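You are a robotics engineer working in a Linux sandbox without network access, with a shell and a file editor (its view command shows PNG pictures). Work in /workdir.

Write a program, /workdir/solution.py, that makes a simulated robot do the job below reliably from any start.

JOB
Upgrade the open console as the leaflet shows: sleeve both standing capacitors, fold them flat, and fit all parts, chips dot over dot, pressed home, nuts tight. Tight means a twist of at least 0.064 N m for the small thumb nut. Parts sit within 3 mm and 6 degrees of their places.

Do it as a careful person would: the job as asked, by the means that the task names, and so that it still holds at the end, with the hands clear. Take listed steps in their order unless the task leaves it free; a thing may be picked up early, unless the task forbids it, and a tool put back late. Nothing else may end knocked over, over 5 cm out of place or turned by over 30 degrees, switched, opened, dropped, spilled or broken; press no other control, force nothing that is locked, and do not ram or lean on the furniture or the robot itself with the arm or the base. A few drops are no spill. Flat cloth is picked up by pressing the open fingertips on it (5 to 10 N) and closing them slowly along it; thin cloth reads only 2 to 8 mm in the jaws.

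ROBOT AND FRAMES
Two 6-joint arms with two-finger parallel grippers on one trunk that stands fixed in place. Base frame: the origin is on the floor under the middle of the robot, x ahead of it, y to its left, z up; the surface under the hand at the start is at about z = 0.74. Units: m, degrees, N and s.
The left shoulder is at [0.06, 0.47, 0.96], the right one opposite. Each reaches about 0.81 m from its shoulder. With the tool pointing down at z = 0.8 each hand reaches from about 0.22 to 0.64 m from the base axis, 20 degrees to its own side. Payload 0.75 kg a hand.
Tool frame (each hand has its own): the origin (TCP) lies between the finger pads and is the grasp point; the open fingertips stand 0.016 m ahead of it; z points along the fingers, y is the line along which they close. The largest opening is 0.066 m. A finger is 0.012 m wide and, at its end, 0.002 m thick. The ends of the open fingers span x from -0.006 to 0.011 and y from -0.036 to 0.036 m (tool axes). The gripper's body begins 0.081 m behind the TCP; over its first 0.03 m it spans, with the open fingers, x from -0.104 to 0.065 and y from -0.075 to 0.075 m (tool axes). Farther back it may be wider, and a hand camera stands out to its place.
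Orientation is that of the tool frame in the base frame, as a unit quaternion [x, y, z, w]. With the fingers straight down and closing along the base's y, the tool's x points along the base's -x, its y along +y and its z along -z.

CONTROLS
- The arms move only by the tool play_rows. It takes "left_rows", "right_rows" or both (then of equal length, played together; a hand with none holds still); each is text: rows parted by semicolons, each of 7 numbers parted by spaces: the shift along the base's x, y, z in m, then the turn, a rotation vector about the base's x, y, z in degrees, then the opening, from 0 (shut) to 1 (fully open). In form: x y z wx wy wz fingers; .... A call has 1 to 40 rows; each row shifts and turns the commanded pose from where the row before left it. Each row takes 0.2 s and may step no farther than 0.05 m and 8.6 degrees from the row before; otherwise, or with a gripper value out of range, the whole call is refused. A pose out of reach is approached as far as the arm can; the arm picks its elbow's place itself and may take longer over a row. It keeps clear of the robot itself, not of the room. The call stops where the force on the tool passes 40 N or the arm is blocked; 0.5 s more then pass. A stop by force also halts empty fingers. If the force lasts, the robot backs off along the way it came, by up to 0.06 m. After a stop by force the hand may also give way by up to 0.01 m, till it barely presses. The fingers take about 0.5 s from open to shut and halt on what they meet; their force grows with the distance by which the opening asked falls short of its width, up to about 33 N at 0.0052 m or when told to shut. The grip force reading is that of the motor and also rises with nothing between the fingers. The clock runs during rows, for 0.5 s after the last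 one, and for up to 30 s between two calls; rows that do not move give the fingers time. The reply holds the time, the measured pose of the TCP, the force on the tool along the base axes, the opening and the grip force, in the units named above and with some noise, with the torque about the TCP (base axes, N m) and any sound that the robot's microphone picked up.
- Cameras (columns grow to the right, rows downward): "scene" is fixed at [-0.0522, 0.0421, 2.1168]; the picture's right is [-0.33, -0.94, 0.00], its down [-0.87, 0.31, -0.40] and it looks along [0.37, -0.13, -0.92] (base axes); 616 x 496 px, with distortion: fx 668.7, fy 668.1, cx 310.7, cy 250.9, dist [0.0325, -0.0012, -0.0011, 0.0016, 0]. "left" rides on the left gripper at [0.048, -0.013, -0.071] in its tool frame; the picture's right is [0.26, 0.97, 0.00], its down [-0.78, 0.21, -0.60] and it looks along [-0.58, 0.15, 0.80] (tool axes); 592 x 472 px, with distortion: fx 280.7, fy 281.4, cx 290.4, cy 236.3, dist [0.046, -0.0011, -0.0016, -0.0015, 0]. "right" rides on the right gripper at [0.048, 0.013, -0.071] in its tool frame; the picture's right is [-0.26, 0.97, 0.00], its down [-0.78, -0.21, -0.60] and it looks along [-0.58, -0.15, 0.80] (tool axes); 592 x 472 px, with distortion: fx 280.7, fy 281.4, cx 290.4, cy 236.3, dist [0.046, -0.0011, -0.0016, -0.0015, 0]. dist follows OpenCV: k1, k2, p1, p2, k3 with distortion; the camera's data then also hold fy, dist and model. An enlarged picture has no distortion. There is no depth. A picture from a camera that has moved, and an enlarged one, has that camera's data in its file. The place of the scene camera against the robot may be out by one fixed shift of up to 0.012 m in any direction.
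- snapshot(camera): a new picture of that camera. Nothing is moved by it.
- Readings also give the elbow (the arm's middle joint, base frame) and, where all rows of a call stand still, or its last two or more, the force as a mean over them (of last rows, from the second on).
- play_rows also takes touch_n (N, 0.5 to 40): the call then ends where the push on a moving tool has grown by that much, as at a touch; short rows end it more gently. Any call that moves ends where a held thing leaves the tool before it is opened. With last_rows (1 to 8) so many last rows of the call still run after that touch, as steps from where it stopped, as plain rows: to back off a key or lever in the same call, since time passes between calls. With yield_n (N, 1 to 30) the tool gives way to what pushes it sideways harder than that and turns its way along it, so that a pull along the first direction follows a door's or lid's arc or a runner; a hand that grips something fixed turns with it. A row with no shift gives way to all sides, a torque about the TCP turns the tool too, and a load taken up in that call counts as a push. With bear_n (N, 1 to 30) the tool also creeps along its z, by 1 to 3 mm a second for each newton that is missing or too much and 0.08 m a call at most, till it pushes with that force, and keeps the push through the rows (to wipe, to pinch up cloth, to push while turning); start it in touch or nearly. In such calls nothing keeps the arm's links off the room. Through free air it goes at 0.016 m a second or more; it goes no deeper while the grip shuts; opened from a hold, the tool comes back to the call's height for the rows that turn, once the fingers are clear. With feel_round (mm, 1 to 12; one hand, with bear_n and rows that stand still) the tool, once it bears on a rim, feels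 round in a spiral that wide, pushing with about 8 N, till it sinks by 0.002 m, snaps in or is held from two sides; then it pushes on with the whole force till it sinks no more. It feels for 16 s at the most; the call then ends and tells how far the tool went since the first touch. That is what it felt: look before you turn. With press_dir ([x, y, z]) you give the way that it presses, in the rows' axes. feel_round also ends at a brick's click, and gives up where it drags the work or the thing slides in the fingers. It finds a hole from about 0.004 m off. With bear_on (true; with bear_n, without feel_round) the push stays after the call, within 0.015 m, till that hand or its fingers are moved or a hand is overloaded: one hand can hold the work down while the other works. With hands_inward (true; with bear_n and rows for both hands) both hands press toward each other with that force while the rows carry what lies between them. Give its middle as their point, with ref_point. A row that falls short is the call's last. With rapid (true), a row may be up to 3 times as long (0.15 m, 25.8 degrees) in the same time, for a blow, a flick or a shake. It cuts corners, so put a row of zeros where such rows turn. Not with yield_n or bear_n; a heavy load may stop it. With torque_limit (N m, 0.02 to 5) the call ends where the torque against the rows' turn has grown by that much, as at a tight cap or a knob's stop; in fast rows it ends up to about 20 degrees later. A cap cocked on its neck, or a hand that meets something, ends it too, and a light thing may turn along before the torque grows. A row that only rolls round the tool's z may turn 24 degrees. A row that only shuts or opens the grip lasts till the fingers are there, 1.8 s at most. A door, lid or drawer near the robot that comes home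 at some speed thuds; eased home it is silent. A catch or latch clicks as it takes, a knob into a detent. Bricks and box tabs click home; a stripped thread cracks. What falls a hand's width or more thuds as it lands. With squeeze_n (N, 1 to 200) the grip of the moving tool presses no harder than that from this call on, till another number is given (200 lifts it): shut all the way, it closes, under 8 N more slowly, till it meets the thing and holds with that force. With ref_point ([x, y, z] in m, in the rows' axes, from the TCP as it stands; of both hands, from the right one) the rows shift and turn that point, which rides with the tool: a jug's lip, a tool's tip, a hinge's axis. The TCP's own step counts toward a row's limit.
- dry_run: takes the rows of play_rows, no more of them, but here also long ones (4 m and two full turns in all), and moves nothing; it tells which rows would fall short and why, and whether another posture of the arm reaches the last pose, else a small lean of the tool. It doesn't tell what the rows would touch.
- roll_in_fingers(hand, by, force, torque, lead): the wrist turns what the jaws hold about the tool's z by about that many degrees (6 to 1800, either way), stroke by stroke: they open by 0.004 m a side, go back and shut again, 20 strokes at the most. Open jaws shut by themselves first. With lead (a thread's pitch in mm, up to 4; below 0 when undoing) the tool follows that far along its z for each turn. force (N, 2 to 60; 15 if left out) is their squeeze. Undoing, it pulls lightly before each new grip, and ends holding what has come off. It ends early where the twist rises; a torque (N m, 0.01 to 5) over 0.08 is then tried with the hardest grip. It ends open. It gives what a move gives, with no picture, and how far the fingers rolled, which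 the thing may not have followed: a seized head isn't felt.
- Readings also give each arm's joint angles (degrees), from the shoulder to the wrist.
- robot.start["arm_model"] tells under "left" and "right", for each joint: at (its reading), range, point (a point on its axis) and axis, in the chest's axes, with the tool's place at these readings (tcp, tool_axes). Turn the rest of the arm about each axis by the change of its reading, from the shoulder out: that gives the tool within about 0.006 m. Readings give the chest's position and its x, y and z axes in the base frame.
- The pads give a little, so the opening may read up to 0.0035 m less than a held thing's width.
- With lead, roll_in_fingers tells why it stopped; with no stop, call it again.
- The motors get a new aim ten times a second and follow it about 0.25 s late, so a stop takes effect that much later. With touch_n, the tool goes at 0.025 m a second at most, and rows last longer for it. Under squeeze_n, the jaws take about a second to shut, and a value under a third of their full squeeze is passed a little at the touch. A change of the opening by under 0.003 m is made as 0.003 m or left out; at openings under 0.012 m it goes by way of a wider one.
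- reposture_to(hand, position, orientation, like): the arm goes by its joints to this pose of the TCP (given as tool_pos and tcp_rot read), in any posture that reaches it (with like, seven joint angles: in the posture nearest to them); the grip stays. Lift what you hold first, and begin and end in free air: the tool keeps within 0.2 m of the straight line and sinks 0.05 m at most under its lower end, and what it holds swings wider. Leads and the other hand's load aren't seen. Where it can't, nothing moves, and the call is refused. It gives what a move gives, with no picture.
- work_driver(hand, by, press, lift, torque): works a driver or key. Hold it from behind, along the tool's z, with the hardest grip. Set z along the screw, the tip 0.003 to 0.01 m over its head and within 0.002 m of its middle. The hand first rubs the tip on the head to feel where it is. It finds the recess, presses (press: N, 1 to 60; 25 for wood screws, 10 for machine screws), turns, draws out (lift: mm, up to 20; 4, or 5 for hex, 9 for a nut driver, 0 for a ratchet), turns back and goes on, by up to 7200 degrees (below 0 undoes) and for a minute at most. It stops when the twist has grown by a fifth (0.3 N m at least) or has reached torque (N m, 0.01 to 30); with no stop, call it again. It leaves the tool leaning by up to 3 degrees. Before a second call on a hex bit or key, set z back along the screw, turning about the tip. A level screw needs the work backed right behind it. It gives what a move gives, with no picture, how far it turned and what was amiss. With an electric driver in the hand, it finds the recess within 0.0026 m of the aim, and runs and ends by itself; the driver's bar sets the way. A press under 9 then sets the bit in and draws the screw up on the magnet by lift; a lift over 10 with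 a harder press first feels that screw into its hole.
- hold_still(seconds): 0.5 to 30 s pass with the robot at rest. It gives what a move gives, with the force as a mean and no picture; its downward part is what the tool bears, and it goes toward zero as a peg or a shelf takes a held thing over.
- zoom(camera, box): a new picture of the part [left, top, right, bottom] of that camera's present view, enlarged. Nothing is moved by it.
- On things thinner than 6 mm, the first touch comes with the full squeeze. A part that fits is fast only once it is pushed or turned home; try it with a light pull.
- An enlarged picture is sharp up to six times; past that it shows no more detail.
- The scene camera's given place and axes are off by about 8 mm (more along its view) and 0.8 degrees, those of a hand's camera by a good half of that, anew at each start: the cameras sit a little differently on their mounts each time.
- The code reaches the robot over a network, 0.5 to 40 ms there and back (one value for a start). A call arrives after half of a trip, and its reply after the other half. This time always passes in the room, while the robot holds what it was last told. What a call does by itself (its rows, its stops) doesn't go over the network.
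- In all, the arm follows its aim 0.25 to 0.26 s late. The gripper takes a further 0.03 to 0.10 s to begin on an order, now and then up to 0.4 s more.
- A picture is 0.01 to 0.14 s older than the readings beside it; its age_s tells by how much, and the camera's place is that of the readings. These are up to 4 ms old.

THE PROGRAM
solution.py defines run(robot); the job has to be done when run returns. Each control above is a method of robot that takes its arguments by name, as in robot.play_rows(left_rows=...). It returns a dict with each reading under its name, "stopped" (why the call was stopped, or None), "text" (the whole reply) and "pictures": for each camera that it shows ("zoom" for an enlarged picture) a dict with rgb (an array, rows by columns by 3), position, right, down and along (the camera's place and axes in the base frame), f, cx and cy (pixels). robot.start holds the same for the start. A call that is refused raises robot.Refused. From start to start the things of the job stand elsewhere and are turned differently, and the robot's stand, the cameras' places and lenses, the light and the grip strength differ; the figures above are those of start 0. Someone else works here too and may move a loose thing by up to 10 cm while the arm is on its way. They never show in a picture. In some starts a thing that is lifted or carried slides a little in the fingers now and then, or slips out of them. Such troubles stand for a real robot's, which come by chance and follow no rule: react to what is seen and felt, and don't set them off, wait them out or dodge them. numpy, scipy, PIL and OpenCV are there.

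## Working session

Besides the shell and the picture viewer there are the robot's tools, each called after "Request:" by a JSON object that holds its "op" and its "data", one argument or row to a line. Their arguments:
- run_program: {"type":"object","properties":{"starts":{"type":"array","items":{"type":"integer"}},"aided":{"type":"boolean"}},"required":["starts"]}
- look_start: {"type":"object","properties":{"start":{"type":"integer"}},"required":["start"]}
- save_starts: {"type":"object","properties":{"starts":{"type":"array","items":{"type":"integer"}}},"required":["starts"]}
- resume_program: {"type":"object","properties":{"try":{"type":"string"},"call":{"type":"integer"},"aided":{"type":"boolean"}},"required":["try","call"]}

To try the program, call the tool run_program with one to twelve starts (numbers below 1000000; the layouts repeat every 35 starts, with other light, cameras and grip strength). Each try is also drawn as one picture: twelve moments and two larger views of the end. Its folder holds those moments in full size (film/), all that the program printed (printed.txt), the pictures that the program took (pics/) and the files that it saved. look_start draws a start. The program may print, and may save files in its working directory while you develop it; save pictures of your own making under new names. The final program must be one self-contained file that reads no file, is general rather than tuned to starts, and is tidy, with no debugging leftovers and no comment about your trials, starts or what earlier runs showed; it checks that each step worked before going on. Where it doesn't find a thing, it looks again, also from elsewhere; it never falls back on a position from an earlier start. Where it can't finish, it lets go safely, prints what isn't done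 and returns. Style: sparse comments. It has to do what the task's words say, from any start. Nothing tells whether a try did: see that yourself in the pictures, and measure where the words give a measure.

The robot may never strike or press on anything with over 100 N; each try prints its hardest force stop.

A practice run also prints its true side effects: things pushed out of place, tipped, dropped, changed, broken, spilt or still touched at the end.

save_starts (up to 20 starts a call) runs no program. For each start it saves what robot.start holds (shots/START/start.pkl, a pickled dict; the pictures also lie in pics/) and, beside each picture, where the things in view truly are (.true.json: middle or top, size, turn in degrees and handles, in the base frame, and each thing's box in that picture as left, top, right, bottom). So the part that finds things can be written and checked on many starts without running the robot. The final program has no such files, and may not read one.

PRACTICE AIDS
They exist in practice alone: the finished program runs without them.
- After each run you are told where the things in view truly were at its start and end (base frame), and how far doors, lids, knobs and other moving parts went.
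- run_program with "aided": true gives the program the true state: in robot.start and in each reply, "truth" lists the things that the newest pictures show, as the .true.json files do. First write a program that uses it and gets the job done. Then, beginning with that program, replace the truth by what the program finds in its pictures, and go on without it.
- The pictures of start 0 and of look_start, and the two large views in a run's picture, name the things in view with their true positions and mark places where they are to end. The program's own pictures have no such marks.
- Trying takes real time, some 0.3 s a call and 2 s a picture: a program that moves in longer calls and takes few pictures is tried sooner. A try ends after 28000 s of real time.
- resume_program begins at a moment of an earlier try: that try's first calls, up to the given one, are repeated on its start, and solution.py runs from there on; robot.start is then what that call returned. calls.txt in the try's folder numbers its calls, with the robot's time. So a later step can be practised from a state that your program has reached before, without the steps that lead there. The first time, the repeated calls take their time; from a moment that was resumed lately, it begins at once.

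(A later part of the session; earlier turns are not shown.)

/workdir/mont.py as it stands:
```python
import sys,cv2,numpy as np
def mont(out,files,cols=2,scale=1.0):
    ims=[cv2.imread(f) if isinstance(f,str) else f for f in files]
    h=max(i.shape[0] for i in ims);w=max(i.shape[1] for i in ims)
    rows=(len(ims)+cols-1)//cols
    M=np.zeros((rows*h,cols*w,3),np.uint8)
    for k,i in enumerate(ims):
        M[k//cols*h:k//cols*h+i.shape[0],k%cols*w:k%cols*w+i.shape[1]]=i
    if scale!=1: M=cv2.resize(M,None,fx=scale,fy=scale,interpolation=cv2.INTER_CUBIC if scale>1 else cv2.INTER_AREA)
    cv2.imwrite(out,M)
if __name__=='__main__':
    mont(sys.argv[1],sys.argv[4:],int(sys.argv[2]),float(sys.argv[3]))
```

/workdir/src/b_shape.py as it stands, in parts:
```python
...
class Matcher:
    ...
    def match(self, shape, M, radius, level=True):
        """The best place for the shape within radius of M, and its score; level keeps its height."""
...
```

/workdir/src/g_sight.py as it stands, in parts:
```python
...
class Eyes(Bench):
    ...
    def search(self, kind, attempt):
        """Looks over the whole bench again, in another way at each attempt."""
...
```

Request:
{"op": "run_program", "data": {
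  "starts": [0,2,13,5]
}}

```text
start 0: the program ran to its end; ended at 2014 s after 1342 calls; force stops 0; side effects: none; picture: runs/012_start0/film.png
truly, at the start (base frame, m): open console middle [0.434, -0.07, 0.766], turned 89.0 degrees; shrink sleeve middle [0.279, -0.048, 0.744], turned -118.0 degrees; shrink sleeve middle [0.33, 0.32, 0.744], turned -17.0 degrees; nylon spacer middle [0.568, -0.175, 0.751], turned -127.0 degrees; nylon spacer middle [0.587, -0.331, 0.751], turned -92.0 degrees; heat sink middle [0.475, 0.166, 0.757], turned 139.0 degrees; cartridge guide middle [0.555, -0.26, 0.758], turned -90.0 degrees; static memory chip middle [0.368, 0.156, 0.749], turned -117.0 degrees; static memory chip middle [0.534, 0.363, 0.744], turned 52.0 degrees; boot chip middle [0.592, 0.186, 0.753], turned -4.0 degrees; upgrade card middle [0.42, -0.285, 0.761], turned -90.0 degrees; small thumb nut middle [0.328, -0.261, 0.751], turned -75.0 degrees; small thumb nut middle [0.417, -0.473, 0.747], turned 93.0 degrees; graphics chip middle [0.49, -0.255, 0.757], turned -90.0 degrees; modulator lid middle [0.52, 0.245, 0.757], turned -90.0 degrees; jack block middle [0.573, -0.449, 0.753], turned 150.0 degrees
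truly, at the end (base frame, m): open console middle [0.419, -0.082, 0.766], turned 90.0 degrees; shrink sleeve middle [0.434, -0.135, 0.772], turned 90.0 degrees; shrink sleeve middle [0.434, -0.167, 0.772], turned -90.0 degrees; heat sink middle [0.361, -0.134, 0.78], turned 89.0 degrees; cartridge guide middle [0.363, -0.058, 0.778], turned 90.0 degrees; static memory chip middle [0.474, -0.167, 0.77], turned 90.0 degrees; static memory chip middle [0.475, -0.113, 0.77], turned 90.0 degrees; boot chip middle [0.475, -0.055, 0.77], turned 89.0 degrees; upgrade card middle [0.423, -0.058, 0.774], turned 90.0 degrees; small thumb nut middle [0.423, -0.103, 0.785], turned 5.0 degrees; small thumb nut middle [0.423, -0.013, 0.785], turned -60.0 degrees; graphics chip middle [0.423, -0.058, 0.783], turned 90.0 degrees; modulator lid middle [0.376, -0.184, 0.784], turned -91.0 degrees; jack block middle [0.38, 0.027, 0.781], turned 90.0 degrees; standing blue capacitor middle [0.429, -0.167, 0.773], turned to 90.0 degrees (shut 0.0, open 90.0); standing brown capacitor middle [0.429, -0.135, 0.773], turned to 90.0 degrees (shut 0.0, open 90.0)
truly, parts that move: standing blue capacitor turns from 0 (shut) to 90 (open) degrees: 90 at the start, 90 to 90 on the way, 90 at the end; standing brown capacitor turns from 0 (shut) to 90 (open) degrees: 90 at the start, 90 to 90 on the way, 90 at the end
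The console is upgraded.

start 2: the program ran to its end; ended at 1830 s after 1183 calls; force stops 0; side effects: none; picture: runs/012_start2/film.png
truly, at the start (base frame, m): open console middle [0.525, -0.05, 0.766], turned -90.0 degrees; shrink sleeve middle [0.319, 0.096, 0.744], turned 84.0 degrees; shrink sleeve middle [0.462, 0.35, 0.744], turned 124.0 degrees; nylon spacer middle [0.337, 0.061, 0.746], turned -63.0 degrees; nylon spacer middle [0.531, -0.32, 0.751], turned -38.0 degrees; heat sink middle [0.506, 0.16, 0.757], turned -158.0 degrees; cartridge guide middle [0.605, -0.26, 0.758], turned -90.0 degrees; static memory chip middle [0.332, 0.144, 0.744], turned -116.0 degrees; static memory chip middle [0.631, 0.174, 0.749], turned 178.0 degrees; boot chip middle [0.482, 0.269, 0.749], turned 124.0 degrees; upgrade card middle [0.476, -0.266, 0.761], turned -117.0 degrees; small thumb nut middle [0.366, -0.326, 0.751], turned 18.0 degrees; small thumb nut middle [0.397, -0.435, 0.747], turned -168.0 degrees; graphics chip middle [0.33, -0.242, 0.744], turned 102.0 degrees; modulator lid middle [0.57, 0.245, 0.757], turned -90.0 degrees; jack block middle [0.599, -0.464, 0.753], turned -33.0 degrees
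truly, at the end (base frame, m): open console middle [0.486, -0.076, 0.766], turned -93.0 degrees; shrink sleeve middle [0.473, -0.024, 0.772], turned -93.0 degrees; shrink sleeve middle [0.474, 0.008, 0.772], turned -93.0 degrees; nylon spacer middle [0.48, -0.146, 0.771], turned -125.0 degrees; heat sink middle [0.547, -0.027, 0.78], turned -92.0 degrees; cartridge guide middle [0.542, -0.102, 0.778], turned -93.0 degrees; static memory chip middle [0.434, 0.01, 0.77], turned -93.0 degrees; static memory chip middle [0.432, -0.044, 0.77], turned -93.0 degrees; boot chip middle [0.429, -0.102, 0.77], turned -93.0 degrees; upgrade card middle [0.481, -0.101, 0.774], turned -93.0 degrees; small thumb nut middle [0.479, -0.146, 0.785], turned 119.0 degrees; small thumb nut middle [0.483, -0.056, 0.785], turned -144.0 degrees; graphics chip middle [0.481, -0.101, 0.783], turned -93.0 degrees; modulator lid middle [0.533, 0.024, 0.784], turned -93.0 degrees; jack block middle [0.521, -0.187, 0.781], turned -93.0 degrees
The console is upgraded.

start 13: the program ran to its end; ended at 2889 s after 1827 calls; force stops 1, the hardest at 40 N; side effects: none; picture: runs/012_start13/film.png
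truly, at the start (base frame, m): open console middle [0.475, -0.05, 0.766], turned -90.0 degrees; shrink sleeve middle [0.291, 0.144, 0.744], turned 56.0 degrees; shrink sleeve middle [0.29, 0.242, 0.744], turned 21.0 degrees; nylon spacer middle [0.345, -0.003, 0.751], turned -64.0 degrees; nylon spacer middle [0.347, -0.324, 0.751], turned 38.0 degrees; heat sink middle [0.281, 0.103, 0.752], turned 7.0 degrees; cartridge guide middle [0.561, -0.313, 0.758], turned -69.0 degrees; static memory chip middle [0.503, 0.15, 0.749], turned -34.0 degrees; static memory chip middle [0.343, 0.207, 0.749], turned 47.0 degrees; upgrade card middle [0.42, -0.285, 0.761], turned -90.0 degrees; small thumb nut middle [0.515, -0.323, 0.751], turned 38.0 degrees; small thumb nut middle [0.356, -0.469, 0.747], turned -88.0 degrees; graphics chip middle [0.333, -0.258, 0.75], turned -137.0 degrees; modulator lid middle [0.52, 0.245, 0.757], turned -90.0 degrees; jack block middle [0.442, -0.406, 0.764], turned 156.0 degrees; standing blue capacitor middle [0.477, 0.034, 0.785], turned to 0.0 degrees (shut 0.0, open 90.0)
truly, at the end (base frame, m): open console middle [0.464, -0.058, 0.766], turned -88.0 degrees; shrink sleeve middle [0.447, -0.007, 0.772], turned -88.0 degrees; shrink sleeve middle [0.445, 0.025, 0.772], turned -88.0 degrees; nylon spacer middle [0.46, -0.039, 0.771], turned 174.0 degrees; heat sink middle [0.52, -0.004, 0.78], turned -88.0 degrees; cartridge guide middle [0.52, -0.08, 0.778], turned 92.0 degrees; static memory chip middle [0.405, 0.024, 0.77], turned -88.0 degrees; static memory chip middle [0.407, -0.03, 0.77], turned -88.0 degrees; boot chip middle [0.433, -0.1, 0.769], turned -104.0 degrees; upgrade card middle [0.46, -0.083, 0.774], turned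 -88.0 degrees; small thumb nut middle [0.459, -0.038, 0.788], turned -151.0 degrees; small thumb nut middle [0.433, -0.072, 0.772], turned 163.0 degrees; graphics chip middle [0.46, -0.084, 0.784], turned -88.0 degrees; modulator lid middle [0.502, 0.045, 0.784], turned 92.0 degrees; jack block middle [0.507, -0.166, 0.781], turned -88.0 degrees
truly, parts that move: standing blue capacitor turns from 0 (shut) to 90 (open) degrees: 0 at the start, -0.7 to 90 on the way, 90 at the end; standing brown capacitor turns from 0 (shut) to 90 (open) degrees: 0 at the start, -9.9 to 90 on the way, 90 at the end
Not done: fit the boot chip, fit the thumb nut, fit the thumb nut

start 5: the program ran to its end; ended at 2842 s after 1742 calls; force stops 0; side effects: none; picture: runs/012_start5/film.png
truly, at the start (base frame, m): open console middle [0.475, -0.05, 0.766], turned -90.0 degrees; shrink sleeve middle [0.269, 0.058, 0.744], turned -140.0 degrees; shrink sleeve middle [0.307, 0.375, 0.744], turned -85.0 degrees; nylon spacer middle [0.331, -0.118, 0.751], turned 137.0 degrees; nylon spacer middle [0.519, -0.321, 0.751], turned 14.0 degrees; heat sink middle [0.52, 0.155, 0.757], turned -90.0 degrees; cartridge guide middle [0.555, -0.26, 0.758], turned -90.0 degrees; static memory chip middle [0.399, 0.151, 0.749], turned 139.0 degrees; static memory chip middle [0.387, 0.332, 0.744], turned 14.0 degrees; boot chip middle [0.288, 0.254, 0.748], turned 109.0 degrees; upgrade card middle [0.385, -0.321, 0.753], turned -68.0 degrees; small thumb nut middle [0.323, -0.302, 0.751], turned -30.0 degrees; small thumb nut middle [0.498, -0.42, 0.747], turned 14.0 degrees; graphics chip middle [0.278, -0.173, 0.744], turned 94.0 degrees; modulator lid middle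 [0.52, 0.245, 0.757], turned -90.0 degrees; jack block middle [0.574, -0.437, 0.749], turned -62.0 degrees
truly, at the end (base frame, m): open console middle [0.464, -0.061, 0.766], turned -89.0 degrees; shrink sleeve middle [0.446, -0.009, 0.772], turned -89.0 degrees; shrink sleeve middle [0.446, 0.023, 0.772], turned -89.0 degrees; nylon spacer middle [0.46, -0.04, 0.771], turned 160.0 degrees; heat sink middle [0.521, -0.008, 0.78], turned -89.0 degrees; cartridge guide middle [0.52, -0.083, 0.778], turned 91.0 degrees; static memory chip middle [0.407, -0.032, 0.77], turned -89.0 degrees; static memory chip middle [0.351, 0.095, 0.753], turned 150.0 degrees; boot chip middle [0.401, -0.083, 0.771], turned -89.0 degrees; upgrade card middle [0.46, -0.086, 0.774], turned -89.0 degrees; small thumb nut middle [0.461, -0.131, 0.785], turned 128.0 degrees; small thumb nut middle [0.459, -0.041, 0.785], turned 30.0 degrees; graphics chip middle [0.46, -0.086, 0.784], turned -88.0 degrees; modulator lid middle [0.503, 0.042, 0.784], turned -89.0 degrees; jack block middle [0.506, -0.169, 0.781], turned -89.0 degrees
Not done: fit the boot chip, fit the memory chip
```

View /workdir/runs/012_start0/film.png

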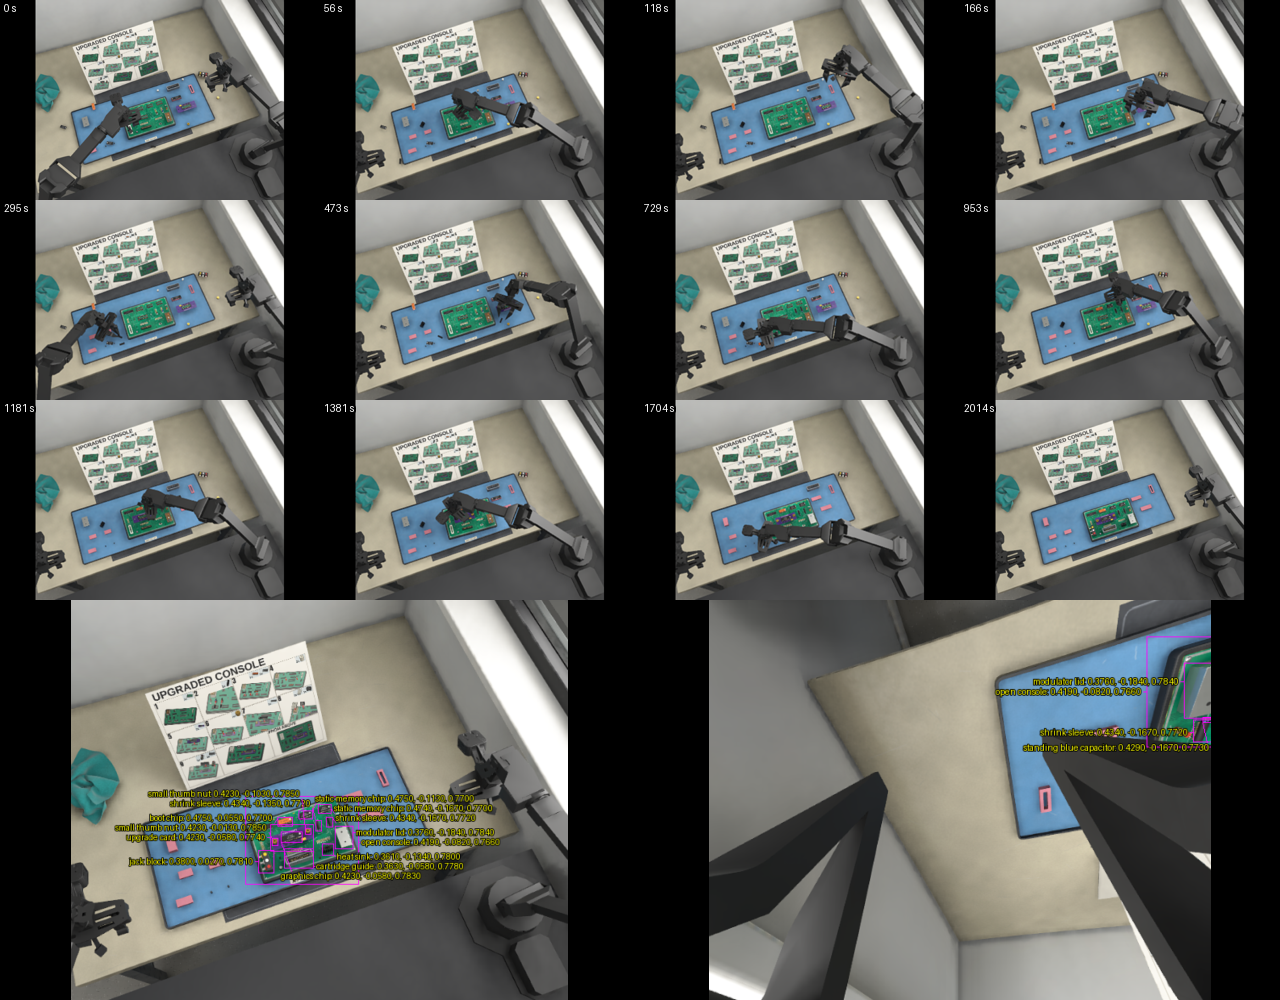

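```bash
cd /workdir; cat > dev/sm.py <<'E'
import sys,re
for run in sys.argv[1:]:
    print('==',run);line='';t0=0
    for l in open(f'/workdir/runs/{run}/log.txt'):
        m=re.match(r'\[(\d+) (\d+)s\] (.*)',l)
        if not m:
            if 'Error' in l or 'File' in l: line+='\n   '+l.strip()[-110:]
            continue
        n,t,s=m.groups();w=s.split()
        if w[0]=='plan': line+=f' @{n}:'+re.search(r'(left|right) (final|stage) (\S+)',s).expand(r'\1').upper()[0]+('f' if 'final' in s else 's')+re.search(r'(final|stage) (\S+)',s)[2]
        elif w[0]=='left': line+=f' left={w[-1]}'
        elif w[0]=='sway': line+='~'
        elif w[0]=='seen': line+=' seen'+s[7:].replace('  ',' ')
        elif w[0]=='press': line+=f' p{w[1]}'+('!' if 'snap' in s else '')
        elif w[0]=='slid': line+=' SLID'
        elif w[0]=='study': line+=' st'
        elif w[0]=='stroke': line+=' |' if abs(float(w[-1])-13)<2.2 else f' |gap{w[-1]}'
        elif w[0]=='twist' and float(w[2])>.13: line+=f' tw{w[2]}'
        elif w[0]=='fold': line+=' fold'+s[5:s.index(']')+1]
        elif w[0]=='in': line+=' in('+re.search(r' (\d\.\d+) \[',s)[1]+')'
        elif w[0] in('search','look','drag','tight'): line+=' '+w[0].upper()
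        elif w[0] in('TROUBLE','CRASH'): line+=f' <<{n} {s[8:90]}>>'
        elif w[0]=='STEP': print(f'{w[1]:>2} {w[2][:6]} {"" if w[-1]=="True" else "FAILED"} {int(t)-t0}s{line}');line='';t0=int(t)
        elif w[0]=='END': print(line,s)
E
python3 dev/sm.py 012_start0 012_start2 012_start13 012_start5
```

```text
== 012_start0
 0 sleeve  577s @127:Ls5.38 @149:Lf2.75 <<168 the sleeve has slid too far>> @180:Rf2.57 <<197 the sleeve has slid too far>> @209:Rf2.46 <<225 the sleeve has slid too far>> @237:Rf2.36 <<253 the sleeve has slid too far>> @265:Rf2.37 <<284 the sleeve has slid too far>> @296:Rf3.95 left=-3.77 SLID seen [-1.36 -1.83 0.22] in(0.83)
 1 sleeve  63s @341:Lf2.18 left=0.16 seen [-1.03 -0.84 0.35] in(0.92)
 2 boot  129s fold[0.74 0.53 0.25 0.25 0.2  0.37] fold[0.73 0.57 0.35 0.19 0.27 0.37] @410:Ls3.03 @433:Rf1.16 left=-0.13 p10 p18 p24!
 3 memory  121s @471:Ls2.76 @494:Ls3.11 @515:Rf1.18 left=0.2 p10 p18!
 4 memory  66s @551:Rf1.45 left=0.12 p10 p18 p24 in(0.82) p12 p20!
 5 spacer  78s @606:Rf0.57 SLID~~ left=9.02 left=-1.67 seen [ 0.19 -0.28 -1.41] in(0.87)
 6 spacer  61s @669:Rf0.85~ left=-1.6 seen [ 0.39 -0.19 -1.78] in(0.89)
 7 upgrad  48s @714:Rf0.33 left=0.69 p10 p18!
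 8 thumb  201s @751:Rf0.45 SLID left=4.82 seen [0.35 0.09 3.93] | | | | | | | tw0.16 tw0.16
 9 thumb  212s @881:Rf0.54 left=4.47 seen [1.01 0.03 5.09] | | | | | | | tw0.15 tw0.15 tw0.22 tw0.21
10 graphi  48s @1013:Rf0.48 left=1.04 p10 p18!
11 modula  51s @1047:Lf2.64 left=0.79 p10!
12 heat  82s @1086:Ls1.88 @1107:Rf0.49 left=0.16 seen [ 0.22 -0.65 -0.04] in(0.7)
13 jack  212s st @1152:Rf0.95 TIGHT~~ left=5.01 left=0.77 p10 p18 p24 in(0.19) in(0.26) in(0.23) st LOOK @1222:Lf3.59 <<1239 the console is not where it was>> @1255:Lf1.98 left=1.24 p10 p18!
14 cartri  52s @1292:Rf0.21 left=-0.05 seen [ 0.55 -0.37 -0.05] in(0.97)
 in(0.6) in(0.97) END [] cpu 306 s, 382 MB
== 012_start2
 0 sleeve  444s @126:Rs0.25 DRAG @160:Lf2.42 <<178 the sleeve has slid too far>> @190:Lf2.27 <<206 the sleeve has slid too far>> @218:Rf2.1 left=0.4 seen [-0.61 0.17 0.48] in(0.91)
 1 sleeve  189s @263:Lf2.1 <<281 the sleeve has slid too far>> @294:Lf2.1 SLID <<311 the sleeve has slid too far>> @323:Rf2.13~ left=0.57 seen [-0.21 0.47 0.42] in(0.91)
 2 boot  124s fold[0.61 0.51 0.37 0.31 0.24 0.34] fold[0.64 0.36 0.42 0.31 0.3  0.19] @391:Ls2.19 SLID @412:Rf0.54 left=0.08 p10!
 3 memory  115s @446:Ls2.66 @468:Rf0.58~ left=0.56 p10 p18 p24 in(0.81) p12 p20!
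 4 memory  53s st @528:Lf0.71 left=0.54 p10 p18!
 5 spacer  101s @563:Rf0.66 <<567 the spacer does not lie as it seemed to>> st @570:Rf0.73 <<573 the spacer does not lie as it seemed to>> st @576:Rf0.63 SLID~ left=-0.08 seen [-0.33 -0.  -0.29] in(0.8)
 6 spacer  55s @619:Rf0.65 left=-0.12 seen [-0.05 0.65 -0.1 ] in(0.88)
 7 upgrad  52s @662:Rf0.36~ left=1.48 p10!
 8 thumb  189s @699:Rf0.76 left=3.88 SLID seen [ 0.06 -1.11 1.66] | | | | | | | tw0.18 tw0.19
 9 thumb  203s @823:Rf0.54 left=4.0 seen [ 0.2 -0.04 3.03] | | | | | | | tw0.17 tw0.14
10 graphi  52s st @959:Rf0.52 left=2.13 p10 p18!
11 modula  53s @993:Lf1.22~ left=1.5 p10 p18!
12 heat  86s @1031:Ls2.62 @1053:Rf1.22 left=-0.22 seen [-0.49 0.62 -0.33] in(0.61)
13 jack  60s @1095:Rf0.17~~ left=1.04 p10 p18!
14 cartri  42s @1135:Rf0.7 left=0.6 seen [-0.32 0.36 0.24] in(0.96)
 in(0.6) in(0.96) END [] cpu 314 s, 369 MB
== 012_start13
 0 sleeve  644s TIGHT TIGHT @126:Lf2.52 <<143 the sleeve has slid too far>> @155:Lf3.08 TIGHT <<171 the sleeve has slid too far>> SLID @183:Lf2.17 SLID <<199 the sleeve has slid too far>> TIGHT @211:Lf2.22 TIGHT <<230 the sleeve has slid too far>> @242:Rf2.28 <<262 the sleeve has slid too far>> @274:Lf2.43 <<294 the sleeve has slid too far>> @306:Lf3.64 <<322 the sleeve has slid too far>> @334:Lf2.11 left=0.69 seen [0.63 0.61 0.89] in(0.89)
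 1 sleeve  104s @379:Rf2.27~~ left=0.56 SLID seen [-0.43 3.11 0.67] left=0.77 seen [-0.65 1.18 0.85] in(0.9)
 2 boot FAILED 270s fold[0.62 0.29 0.27 0.23 0.26 0.27] fold[0.64 0.22 0.21 0.16 0.25 0.16] @480:Lf1.56 left=2.13 p10 p18 p24 in(0.6) in(0.76) in(0.75) st LOOK st st st st st st st @563:Rs4.43 <<566 the boot chip does not lie as it seemed to>> st LOOK @578:Rs4.29 <<581 the boot chip does not lie as it seemed to>> st LOOK st st st st st <<614 no way to hold the boot chip>> <<614 no way to hold the boot chip>> <<614 no way to hold the boot chip>> <<614 no way to hold the boot chip>> <<614 no way to hold the boot chip>> <<614 no way to hold the boot chip>> <<614 no way to hold the boot chip>> <<614 no way to hold the boot chip>> <<614 no way to hold the boot chip>> <<614 no way to hold the boot chip>> <<614 no way to hold the boot chip>> <<614 no way to hold the boot chip>> <<614 no way to hold the boot chip>> <<614 no way to hold the boot chip>> <<614 no way to hold the boot chip>>
 3 memory  444s @614:Lf0.83 left=1.93 p10 p18 p24 in(0.36) in(0.36) in(0.38) st LOOK @676:Lf0.83~~ left=4.65~~ left=6.29~~ left=5.8~~ left=6.2~~ left=5.36 <<779 the memory chip does not go in>> @792:Ls5.77 <<795 the memory chip does not lie as it seemed to>> st LOOK @810:Ls6.13 <<813 the memory chip does not lie as it seemed to>> st @816:Ls6.09 SLID @837:Rf0.74~ left=0.56 p10 p18!
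 4 memory  118s st @879:Ls2.37 st @903:Lf0.57 left=0.24 p10 p18 p24 in(0.79) p12 p20!
 5 spacer  59s @958:Rf0.63 left=-0.6 seen [-0.01 0.28 -0.67] in(0.83)
 6 spacer  81s @1001:Rf0.44 <<1004 the spacer does not lie as it seemed to>> st @1007:Rf0.43~~ left=-1.33 seen [-0.23 0.63 -1.59] in(0.87)
 7 upgrad  48s @1053:Rf0.3~ left=1.53 p10 p18!
 8 thumb FAILED 801s @1090:Rf0.64 left=5.27 seen [-1.36 6.46 19.48] left=3.7 <<1142 stopped in row 2 (right hand): the held thing left the tool; the commanded pose is>> st LOOK @1160:Rf1.36~~ left=8.29 <<1193 the thumb nut has turned in the fingers>> @1205:Rf0.73 SLID <<1221 out of reach>> @1233:Rf0.56 <<1245 stopped in row 6 (right hand): the held thing left the tool; the commanded pose is>> st LOOK @1255:Rf0.64 <<1277 stopped in row 2 (right hand): the force on the tool passed its limit at 40 N (the>> @1293:Rf0.72 SLID left=0.17 seen [0.86 6.85 9.7 ] left=0.02 seen [5.7 8.13 8.76] SLID left=2.08 seen [2.88 1.37 3.68] <<1383 stopped in row 10 (right hand): the held thing left the tool; the commanded pose i>> st LOOK SEARCH st @1487:Lf1.22 <<1490 the thumb nut does not lie as it seemed to>> st @1495:Lf1.22 <<1506 the thumb nut was not caught>> st @1511:Lf3.52~~ left=4.41 <<1547 stopped in row 13 (left hand): the held thing left the tool; the commanded pose is>> st LOOK @1559:Ls7.6 <<1562 the thumb nut does not lie as it seemed to>> st @1567:Rf0.79 <<1571 the thumb nut does not lie as it seemed to>> st @1576:Rf0.72 <<1587 the thumb nut was not caught>> st @1592:Rf1.46 <<1603 the thumb nut was not caught>> st <<1608 no way to hold the thumb nut>> <<1608 no way to hold the thumb nut>> <<1608 no way to hold the thumb nut>> <<1608 no way to hold the thumb nut>>
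 9 thumb FAILED 0s <<1608 no way to hold the thumb nut>> <<1608 no way to hold the thumb nut>> <<1608 no way to hold the thumb nut>> <<1608 no way to hold the thumb nut>> <<1608 no way to hold the thumb nut>> <<1608 no way to hold the thumb nut>> <<1608 no way to hold the thumb nut>> <<1608 no way to hold the thumb nut>> <<1608 no way to hold the thumb nut>> <<1608 no way to hold the thumb nut>> <<1608 no way to hold the thumb nut>> <<1608 no way to hold the thumb nut>> <<1608 no way to hold the thumb nut>> <<1608 no way to hold the thumb nut>> <<1608 no way to hold the thumb nut>> <<1608 no way to hold the thumb nut>> <<1608 no way to hold the thumb nut>> <<1608 no way to hold the thumb nut>>
10 graphi  73s @1608:Rf0.76 left=1.02 p10 p18!
11 modula  47s @1642:Lf0.66 left=0.95
12 heat  91s @1678:Rf1.03~~ left=9.67~ left=0.23 seen [-0.52 0.48 0.43] in(0.62)
13 jack  50s @1743:Rf0.16 left=1.42 p10 p18!
14 cartri  46s @1779:Rf0.44 left=0.06 seen [0.09 0.51 0.18] in(0.95)
 in(0.48) in(0.95) END ['fit the boot chip', 'fit the thumb nut', 'fit the thumb nut'] cpu 812 s, 368 MB
== 012_start5
 0 sleeve  465s @126:Lf2.26 <<146 the sleeve has slid too far>> @158:Lf2.16 <<174 the sleeve has slid too far>> @186:Lf2.13 <<202 the sleeve has slid too far>> @214:Lf2.19 <<230 the sleeve has slid too far>> @242:Lf2.16 left=0.27 seen [0.56 0.24 0.49] in(0.88)
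 1 sleeve  356s @287:Lf2.15 <<303 the sleeve has slid too far>> @315:Lf2.13~~ left=0.77 seen [0.54 3.78 0.96] <<362 the sleeve has slid too far>> @374:Lf2.17 <<390 the sleeve has slid too far>> @402:Lf2.14 <<418 the sleeve has slid too far>> @430:Lf2.21 <<446 the sleeve has slid too far>> @459:Lf2.38~~ left=-0.24 seen [0.54 0.23 0.4 ] in(0.91)
 2 boot FAILED 913s fold[0.66 0.59 0.26 0.19 0.27 0.3 ] fold[0.59 0.44 0.42 0.3  0.24 0.27] st st st @539:Rs6.23 <<542 the boot chip does not lie as it seemed to>> st LOOK st st @555:Ls3.98 st @579:Ls2.35 st @603:Rf1.1 SLID left=-2.85 p10 p18 p24 in(0.69) in(0.4) in(0.66) st LOOK st st st st st st st st SEARCH TIGHT <<693 no free way for the arm>> st @696:Rs4.48 <<707 the boot chip was not caught>> st LOOK st st @721:Rs4.45 <<724 the boot chip does not lie as it seemed to>> st LOOK st st st st st st st st @760:Rs0.51 st st st @793:Rs4.28 <<796 the boot chip does not lie as it seemed to>> st LOOK st st SEARCH @834:Rs7.18 <<837 the boot chip does not lie as it seemed to>> st LOOK st SEARCH SEARCH TIGHT TIGHT st st @965:Rs6.44 <<968 the boot chip does not lie as it seemed to>> st LOOK @974:Rs7.47 <<977 the boot chip does not lie as it seemed to>> st LOOK @983:Rs6.82 <<986 the boot chip does not lie as it seemed to>> st LOOK <<994 no way to hold the boot chip>> <<994 no way to hold the boot chip>>
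 3 memory  112s @994:Ls8.35 @1016:Lf0.82 left=1.91 p10 p18 p24 in(0.86) p12 p20!
 4 memory FAILED 46s st @1073:Ls6.7 st <<1097 no way to hold the memory chip>> <<1097 no way to hold the memory chip>> <<1097 no way to hold the memory chip>> <<1097 no way to hold the memory chip>> <<1097 no way to hold the memory chip>> <<1097 no way to hold the memory chip>> <<1097 no way to hold the memory chip>> <<1097 no way to hold the memory chip>> <<1097 no way to hold the memory chip>> <<1097 no way to hold the memory chip>> <<1097 no way to hold the memory chip>> <<1097 no way to hold the memory chip>> <<1097 no way to hold the memory chip>> <<1097 no way to hold the memory chip>> <<1097 no way to hold the memory chip>> <<1097 no way to hold the memory chip>> <<1097 no way to hold the memory chip>>
 5 spacer  110s @1097:Rf0.62 <<1101 the spacer does not lie as it seemed to>> st LOOK @1107:Rf0.67~~ left=-0.7 seen [-0.04 0.26 -0.86] in(0.73)
 6 spacer  49s @1151:Rf0.44 left=-1.34 seen [-0.27 0.33 -1.28] in(0.83)
 7 upgrad  48s @1194:Rf1.78 left=1.2 p10 p18!
 8 thumb  198s @1233:Rf0.62 left=4.78 SLID seen [ 0.93 -1.2  1.31] | | | | | | tw0.14 tw0.16 | tw0.18 tw0.18
 9 thumb  206s @1359:Rf0.43 left=5.31 seen [-0.53 0.18 4.7 ] | | | | | | | tw0.21 tw0.17
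10 graphi  45s @1493:Rf0.52 left=-0.3 p10 p18!
11 modula  49s @1528:Lf0.52 left=0.56 p10!
12 heat  82s @1566:Lf1.22~~ left=6.89 left=-0.51 seen [ 0.13 0.03 -0.06] in(0.55)
13 jack  96s @1632:Rs2.67 @1655:Rf0.59~ left=1.75 p10 p18!
14 cartri  50s st @1695:Rf0.53 left=-0.45 seen [-0.61 0.35 -0.11] in(0.89)
 in(0.46) in(0.91) END ['fit the boot chip', 'fit the memory chip'] cpu 749 s, 368 MB
```

```bash
cd /workdir; for s in 0 2 13 5; do d=runs/012_start$s; echo $s $(stat -c '%w' $d/log.txt | cut -c12-19) $(stat -c '%y' $d/log.txt | cut -c12-19) $(stat -c '%y' $d/film.png | cut -c12-19) pics $(ls $d/pics/*.png | wc -l) $(du -sh $d | cut -f1); ls -l --time-style=+%H:%M:%S $d/dbg | awk 'NR>1 && NR%25==2{printf "%s@%s ",substr($7,1,4),$6}'; echo; done; df -h /workdir | tail -1; ls runs/012_start0/pics | sed 's/^[0-9]*_//' | sort | uniq -c
```

```text
0 19:28:32 20:32:47 00:00:00 pics 220 107M
0013@19:28:57 0142@19:36:14 0281@19:43:46 0450@19:52:18 0645@20:01:14 0825@20:10:25 1089@20:24:12 1229@20:28:55 
2 19:28:35 20:25:14 00:00:00 pics 195 96M
0013@19:29:01 0140@19:35:46 0309@19:44:03 0484@19:52:38 0639@20:00:09 0855@20:11:01 1073@20:21:32 
13 19:28:35 20:56:24 00:00:00 pics 366 175M
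0013@19:29:01 0141@19:36:13 0278@19:43:29 0429@19:51:09 0560@19:57:23 0655@20:04:23 0785@20:12:10 0919@20:19:27 1096@20:26:00 1239@20:31:40 1396@20:36:56 1472@20:40:04 1595@20:45:29 1757@20:53:58 
5 19:28:35 20:50:19 00:00:00 pics 343 148M
0013@19:29:01 0141@19:35:53 0287@19:42:55 0433@19:51:00 0579@19:58:21 0690@20:03:53 0784@20:09:07 0861@20:13:46 0938@20:18:01 1032@20:23:19 1197@20:30:37 1426@20:38:56 1639@20:46:50 
/dev/vda        252G  4.1G   78G   6% /
      1 left.json
      1 left.png
      1 right.json
      1 right.png
      1 scene.json
      1 scene.png
    217 zoom.json
    217 zoom.png
```

```bash
cd /workdir; cat > dev/lg.sh <<'E'
#!/bin/bash
# lg.sh RUN a b [grep -v pattern]
awk -v a=$2 -v b=$3 '{n=substr($1,2)+0} /^\[/{ok=(n>=a&&n<=b)} ok' /workdir/runs/$1/log.txt | grep -v "${4:-^$}" | sed 's/  */ /g; s/ [0-9]*s\]/]/' | cut -c1-${W:-170}
E
cat > dev/pm.sh <<'E'
#!/bin/bash
# pm.sh RUN a b [cols scale pattern]
cd /workdir; python3 mont.py /tmp/m.png ${4:-4} ${5:-0.62} $(ls runs/$1/dbg/*.jpg | grep "${6:-jpg}" | awk -F/ -v a=$2 -v b=$3 '{n=substr($NF,1,4)+0} n>=a&&n<=b')
E
chmod +x dev/*.sh; dev/lg.sh 012_start13 480 545 descend; dev/pm.sh 012_start13 480 535
```

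```text
[480] console 0.59 1147.84 [-0.27 0.03 -0.24 -0.02 0.17 0.08]
[480] fold [0.64 0.22 0.21 0.16 0.25 0.16] [-0.41 -0.28 0.18 -0. 0. 0. ]
[480] plan boot chip left final 1.56 0.53 0.29 0.74 tip [-0.79 0. 6.61] z [ 0.5 0. -0.87] y [0. 1. 0.]
[483] confirm boot chip 0.74 [ 0.41 -0.39 -1.4 0.06 -0.37 -0.19] own 618.55 1.11 [('boot chip', 399), ('boot chip', 613), ('boot chip', 112), ('boot chip', 615)] False
[486] refit boot chip 0.63 [ 1.34 0.16 -0.43 -0.88 -0.58 -0.14]
[489] at grasp 1.67 [-0. -0.3 1.15]
[490] gripped 15.6 15.6 12.7
[494] held 0.81 128.4 [0.95 0.31 0.93 0.37 2.74 0.4 ] 14.8
[496] held 0.8 120.51 [1.06 0.08 0.69 0.37 2.75 0.75] 14.8
[496] console 0.7 592.95 [ 0.51 -0.17 0.26 -0.25 0.05 0.03]
[499] held 0.8 121.18 [1.08 0.05 0.67 0.38 2.77 0.92] 14.8
[499] console 0.7 544.65 [-0.09 0.29 -0.27 -0.05 -0.03 -0.08]
[504] feel 4.5 [-0.78 0.66 3.54] 2.59 3.3
[505] feel 2.5 [-0.48 -0.42 2.2 ] 3.25 3.3
[506] feel 0.5 [-0.38 -0.69 2.13] 5.18 3.8
[506] left boot chip 2.13
[509] press 10 [-0.83 -0.29 0.27] [ 2.2 -0.5 13.7] []
[510] press 18 [-0.88 -0.05 0.27] [ 8.6 -9.7 19.1] []
[511] press 24 [-1.06 0.58 -0.81] [ 15.3 -17.3 21. ] []
[517] console 0.68 585.35 [-0.29 -0.12 0.12 -0.11 0.12 0.04]
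[517] in place boot chip 0.6 [-1.47 -3.11 0.96] 1.69
[520] console 0.74 418.3 [-0.02 0.13 0.15 0.2 0.03 0.15]
[520] in place boot chip 0.76 [-2.29 -4.54 0.21] 1.74
[524] console 0.83 791.93 [ 0.12 -0.54 -0.27 -0.22 -0.06 -0.03]
[524] in place boot chip 0.75 [-0.71 -2.32 0.29] 2.41
[527] study boot chip [423.98 -82.21 765. ]
[527] look round boot chip [423.98 -82.21 769.96]
[545] study boot chip [289.77 100.61 745. ] heat sink [286.14 97.91 752.81] up 0.00 worth 75 like 0.15 False;
```

View /tmp/m.png

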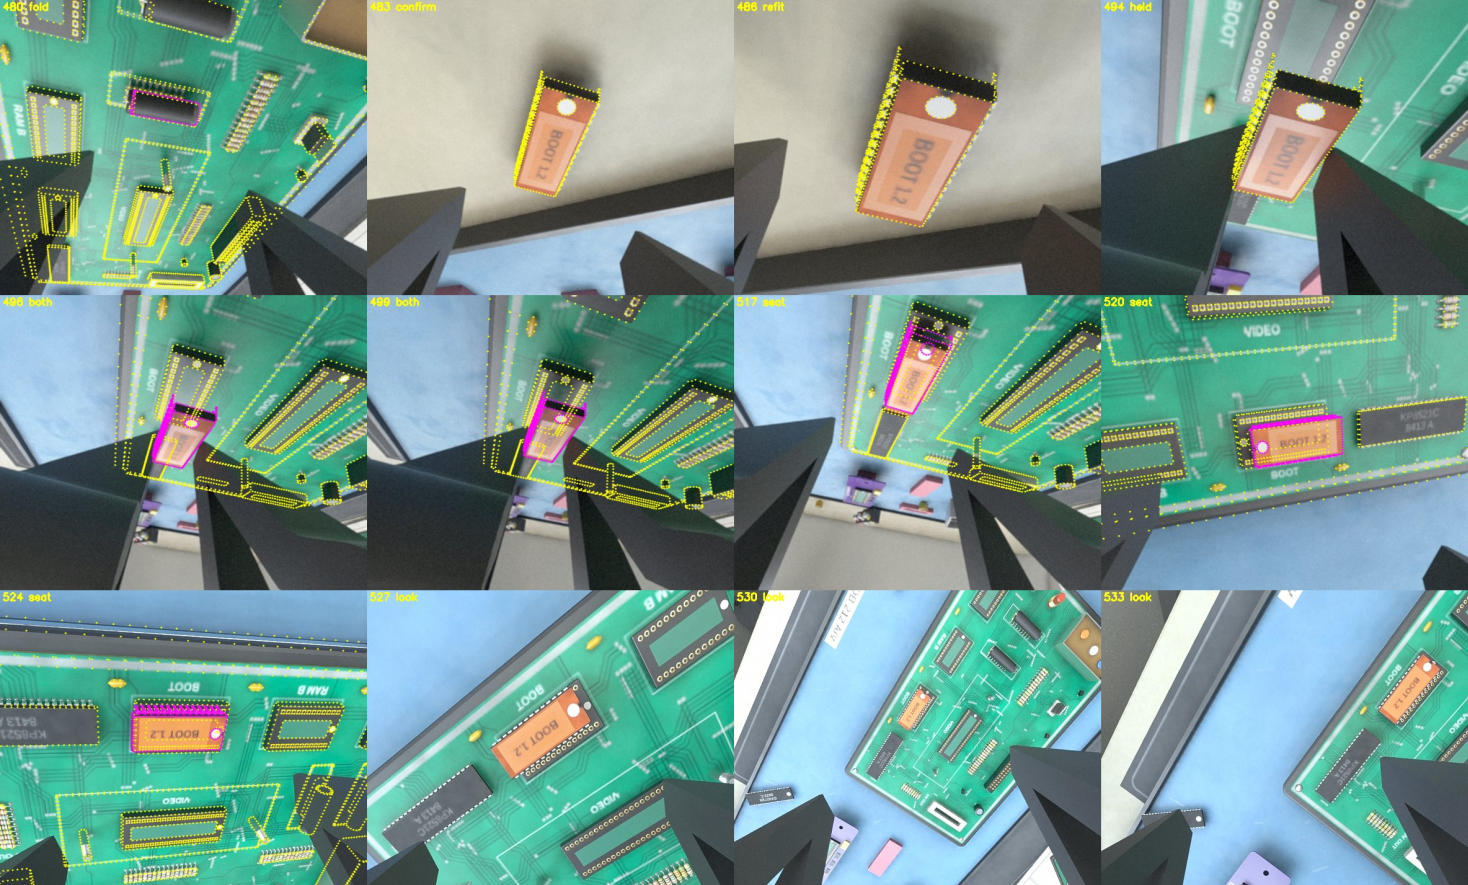

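```bash
cd /workdir; ls; wc -l src/*.py; ls runs | tail -20; nproc; free -m
```

```text
build.py
dev
mont.py
old
pics
runs
shots
solution.py
src
start0
tmp
    78 src/a_base.py
   364 src/b_shape.py
    39 src/c_hand.py
   223 src/c_models.py
   340 src/d_arm.py
   137 src/e_room.py
   183 src/f_bench.py
   279 src/g_paint.py
   190 src/g_sight.py
   148 src/h_plan.py
   205 src/i_hands.py
   361 src/j_job.py
  2547 total
010_start188
010_start223
010_start78
010_start83
011_start113
011_start114
011_start151
011_start152
011_start188
011_start192
011_start210
011_start216
011_start39
011_start50
011_start84
011_start86
012_start0
012_start13
012_start2
012_start5
2
               total        used        free      shared  buff/cache   available
Mem:            3984         365        3501          13         350        3618
Swap:              0           0           0
```

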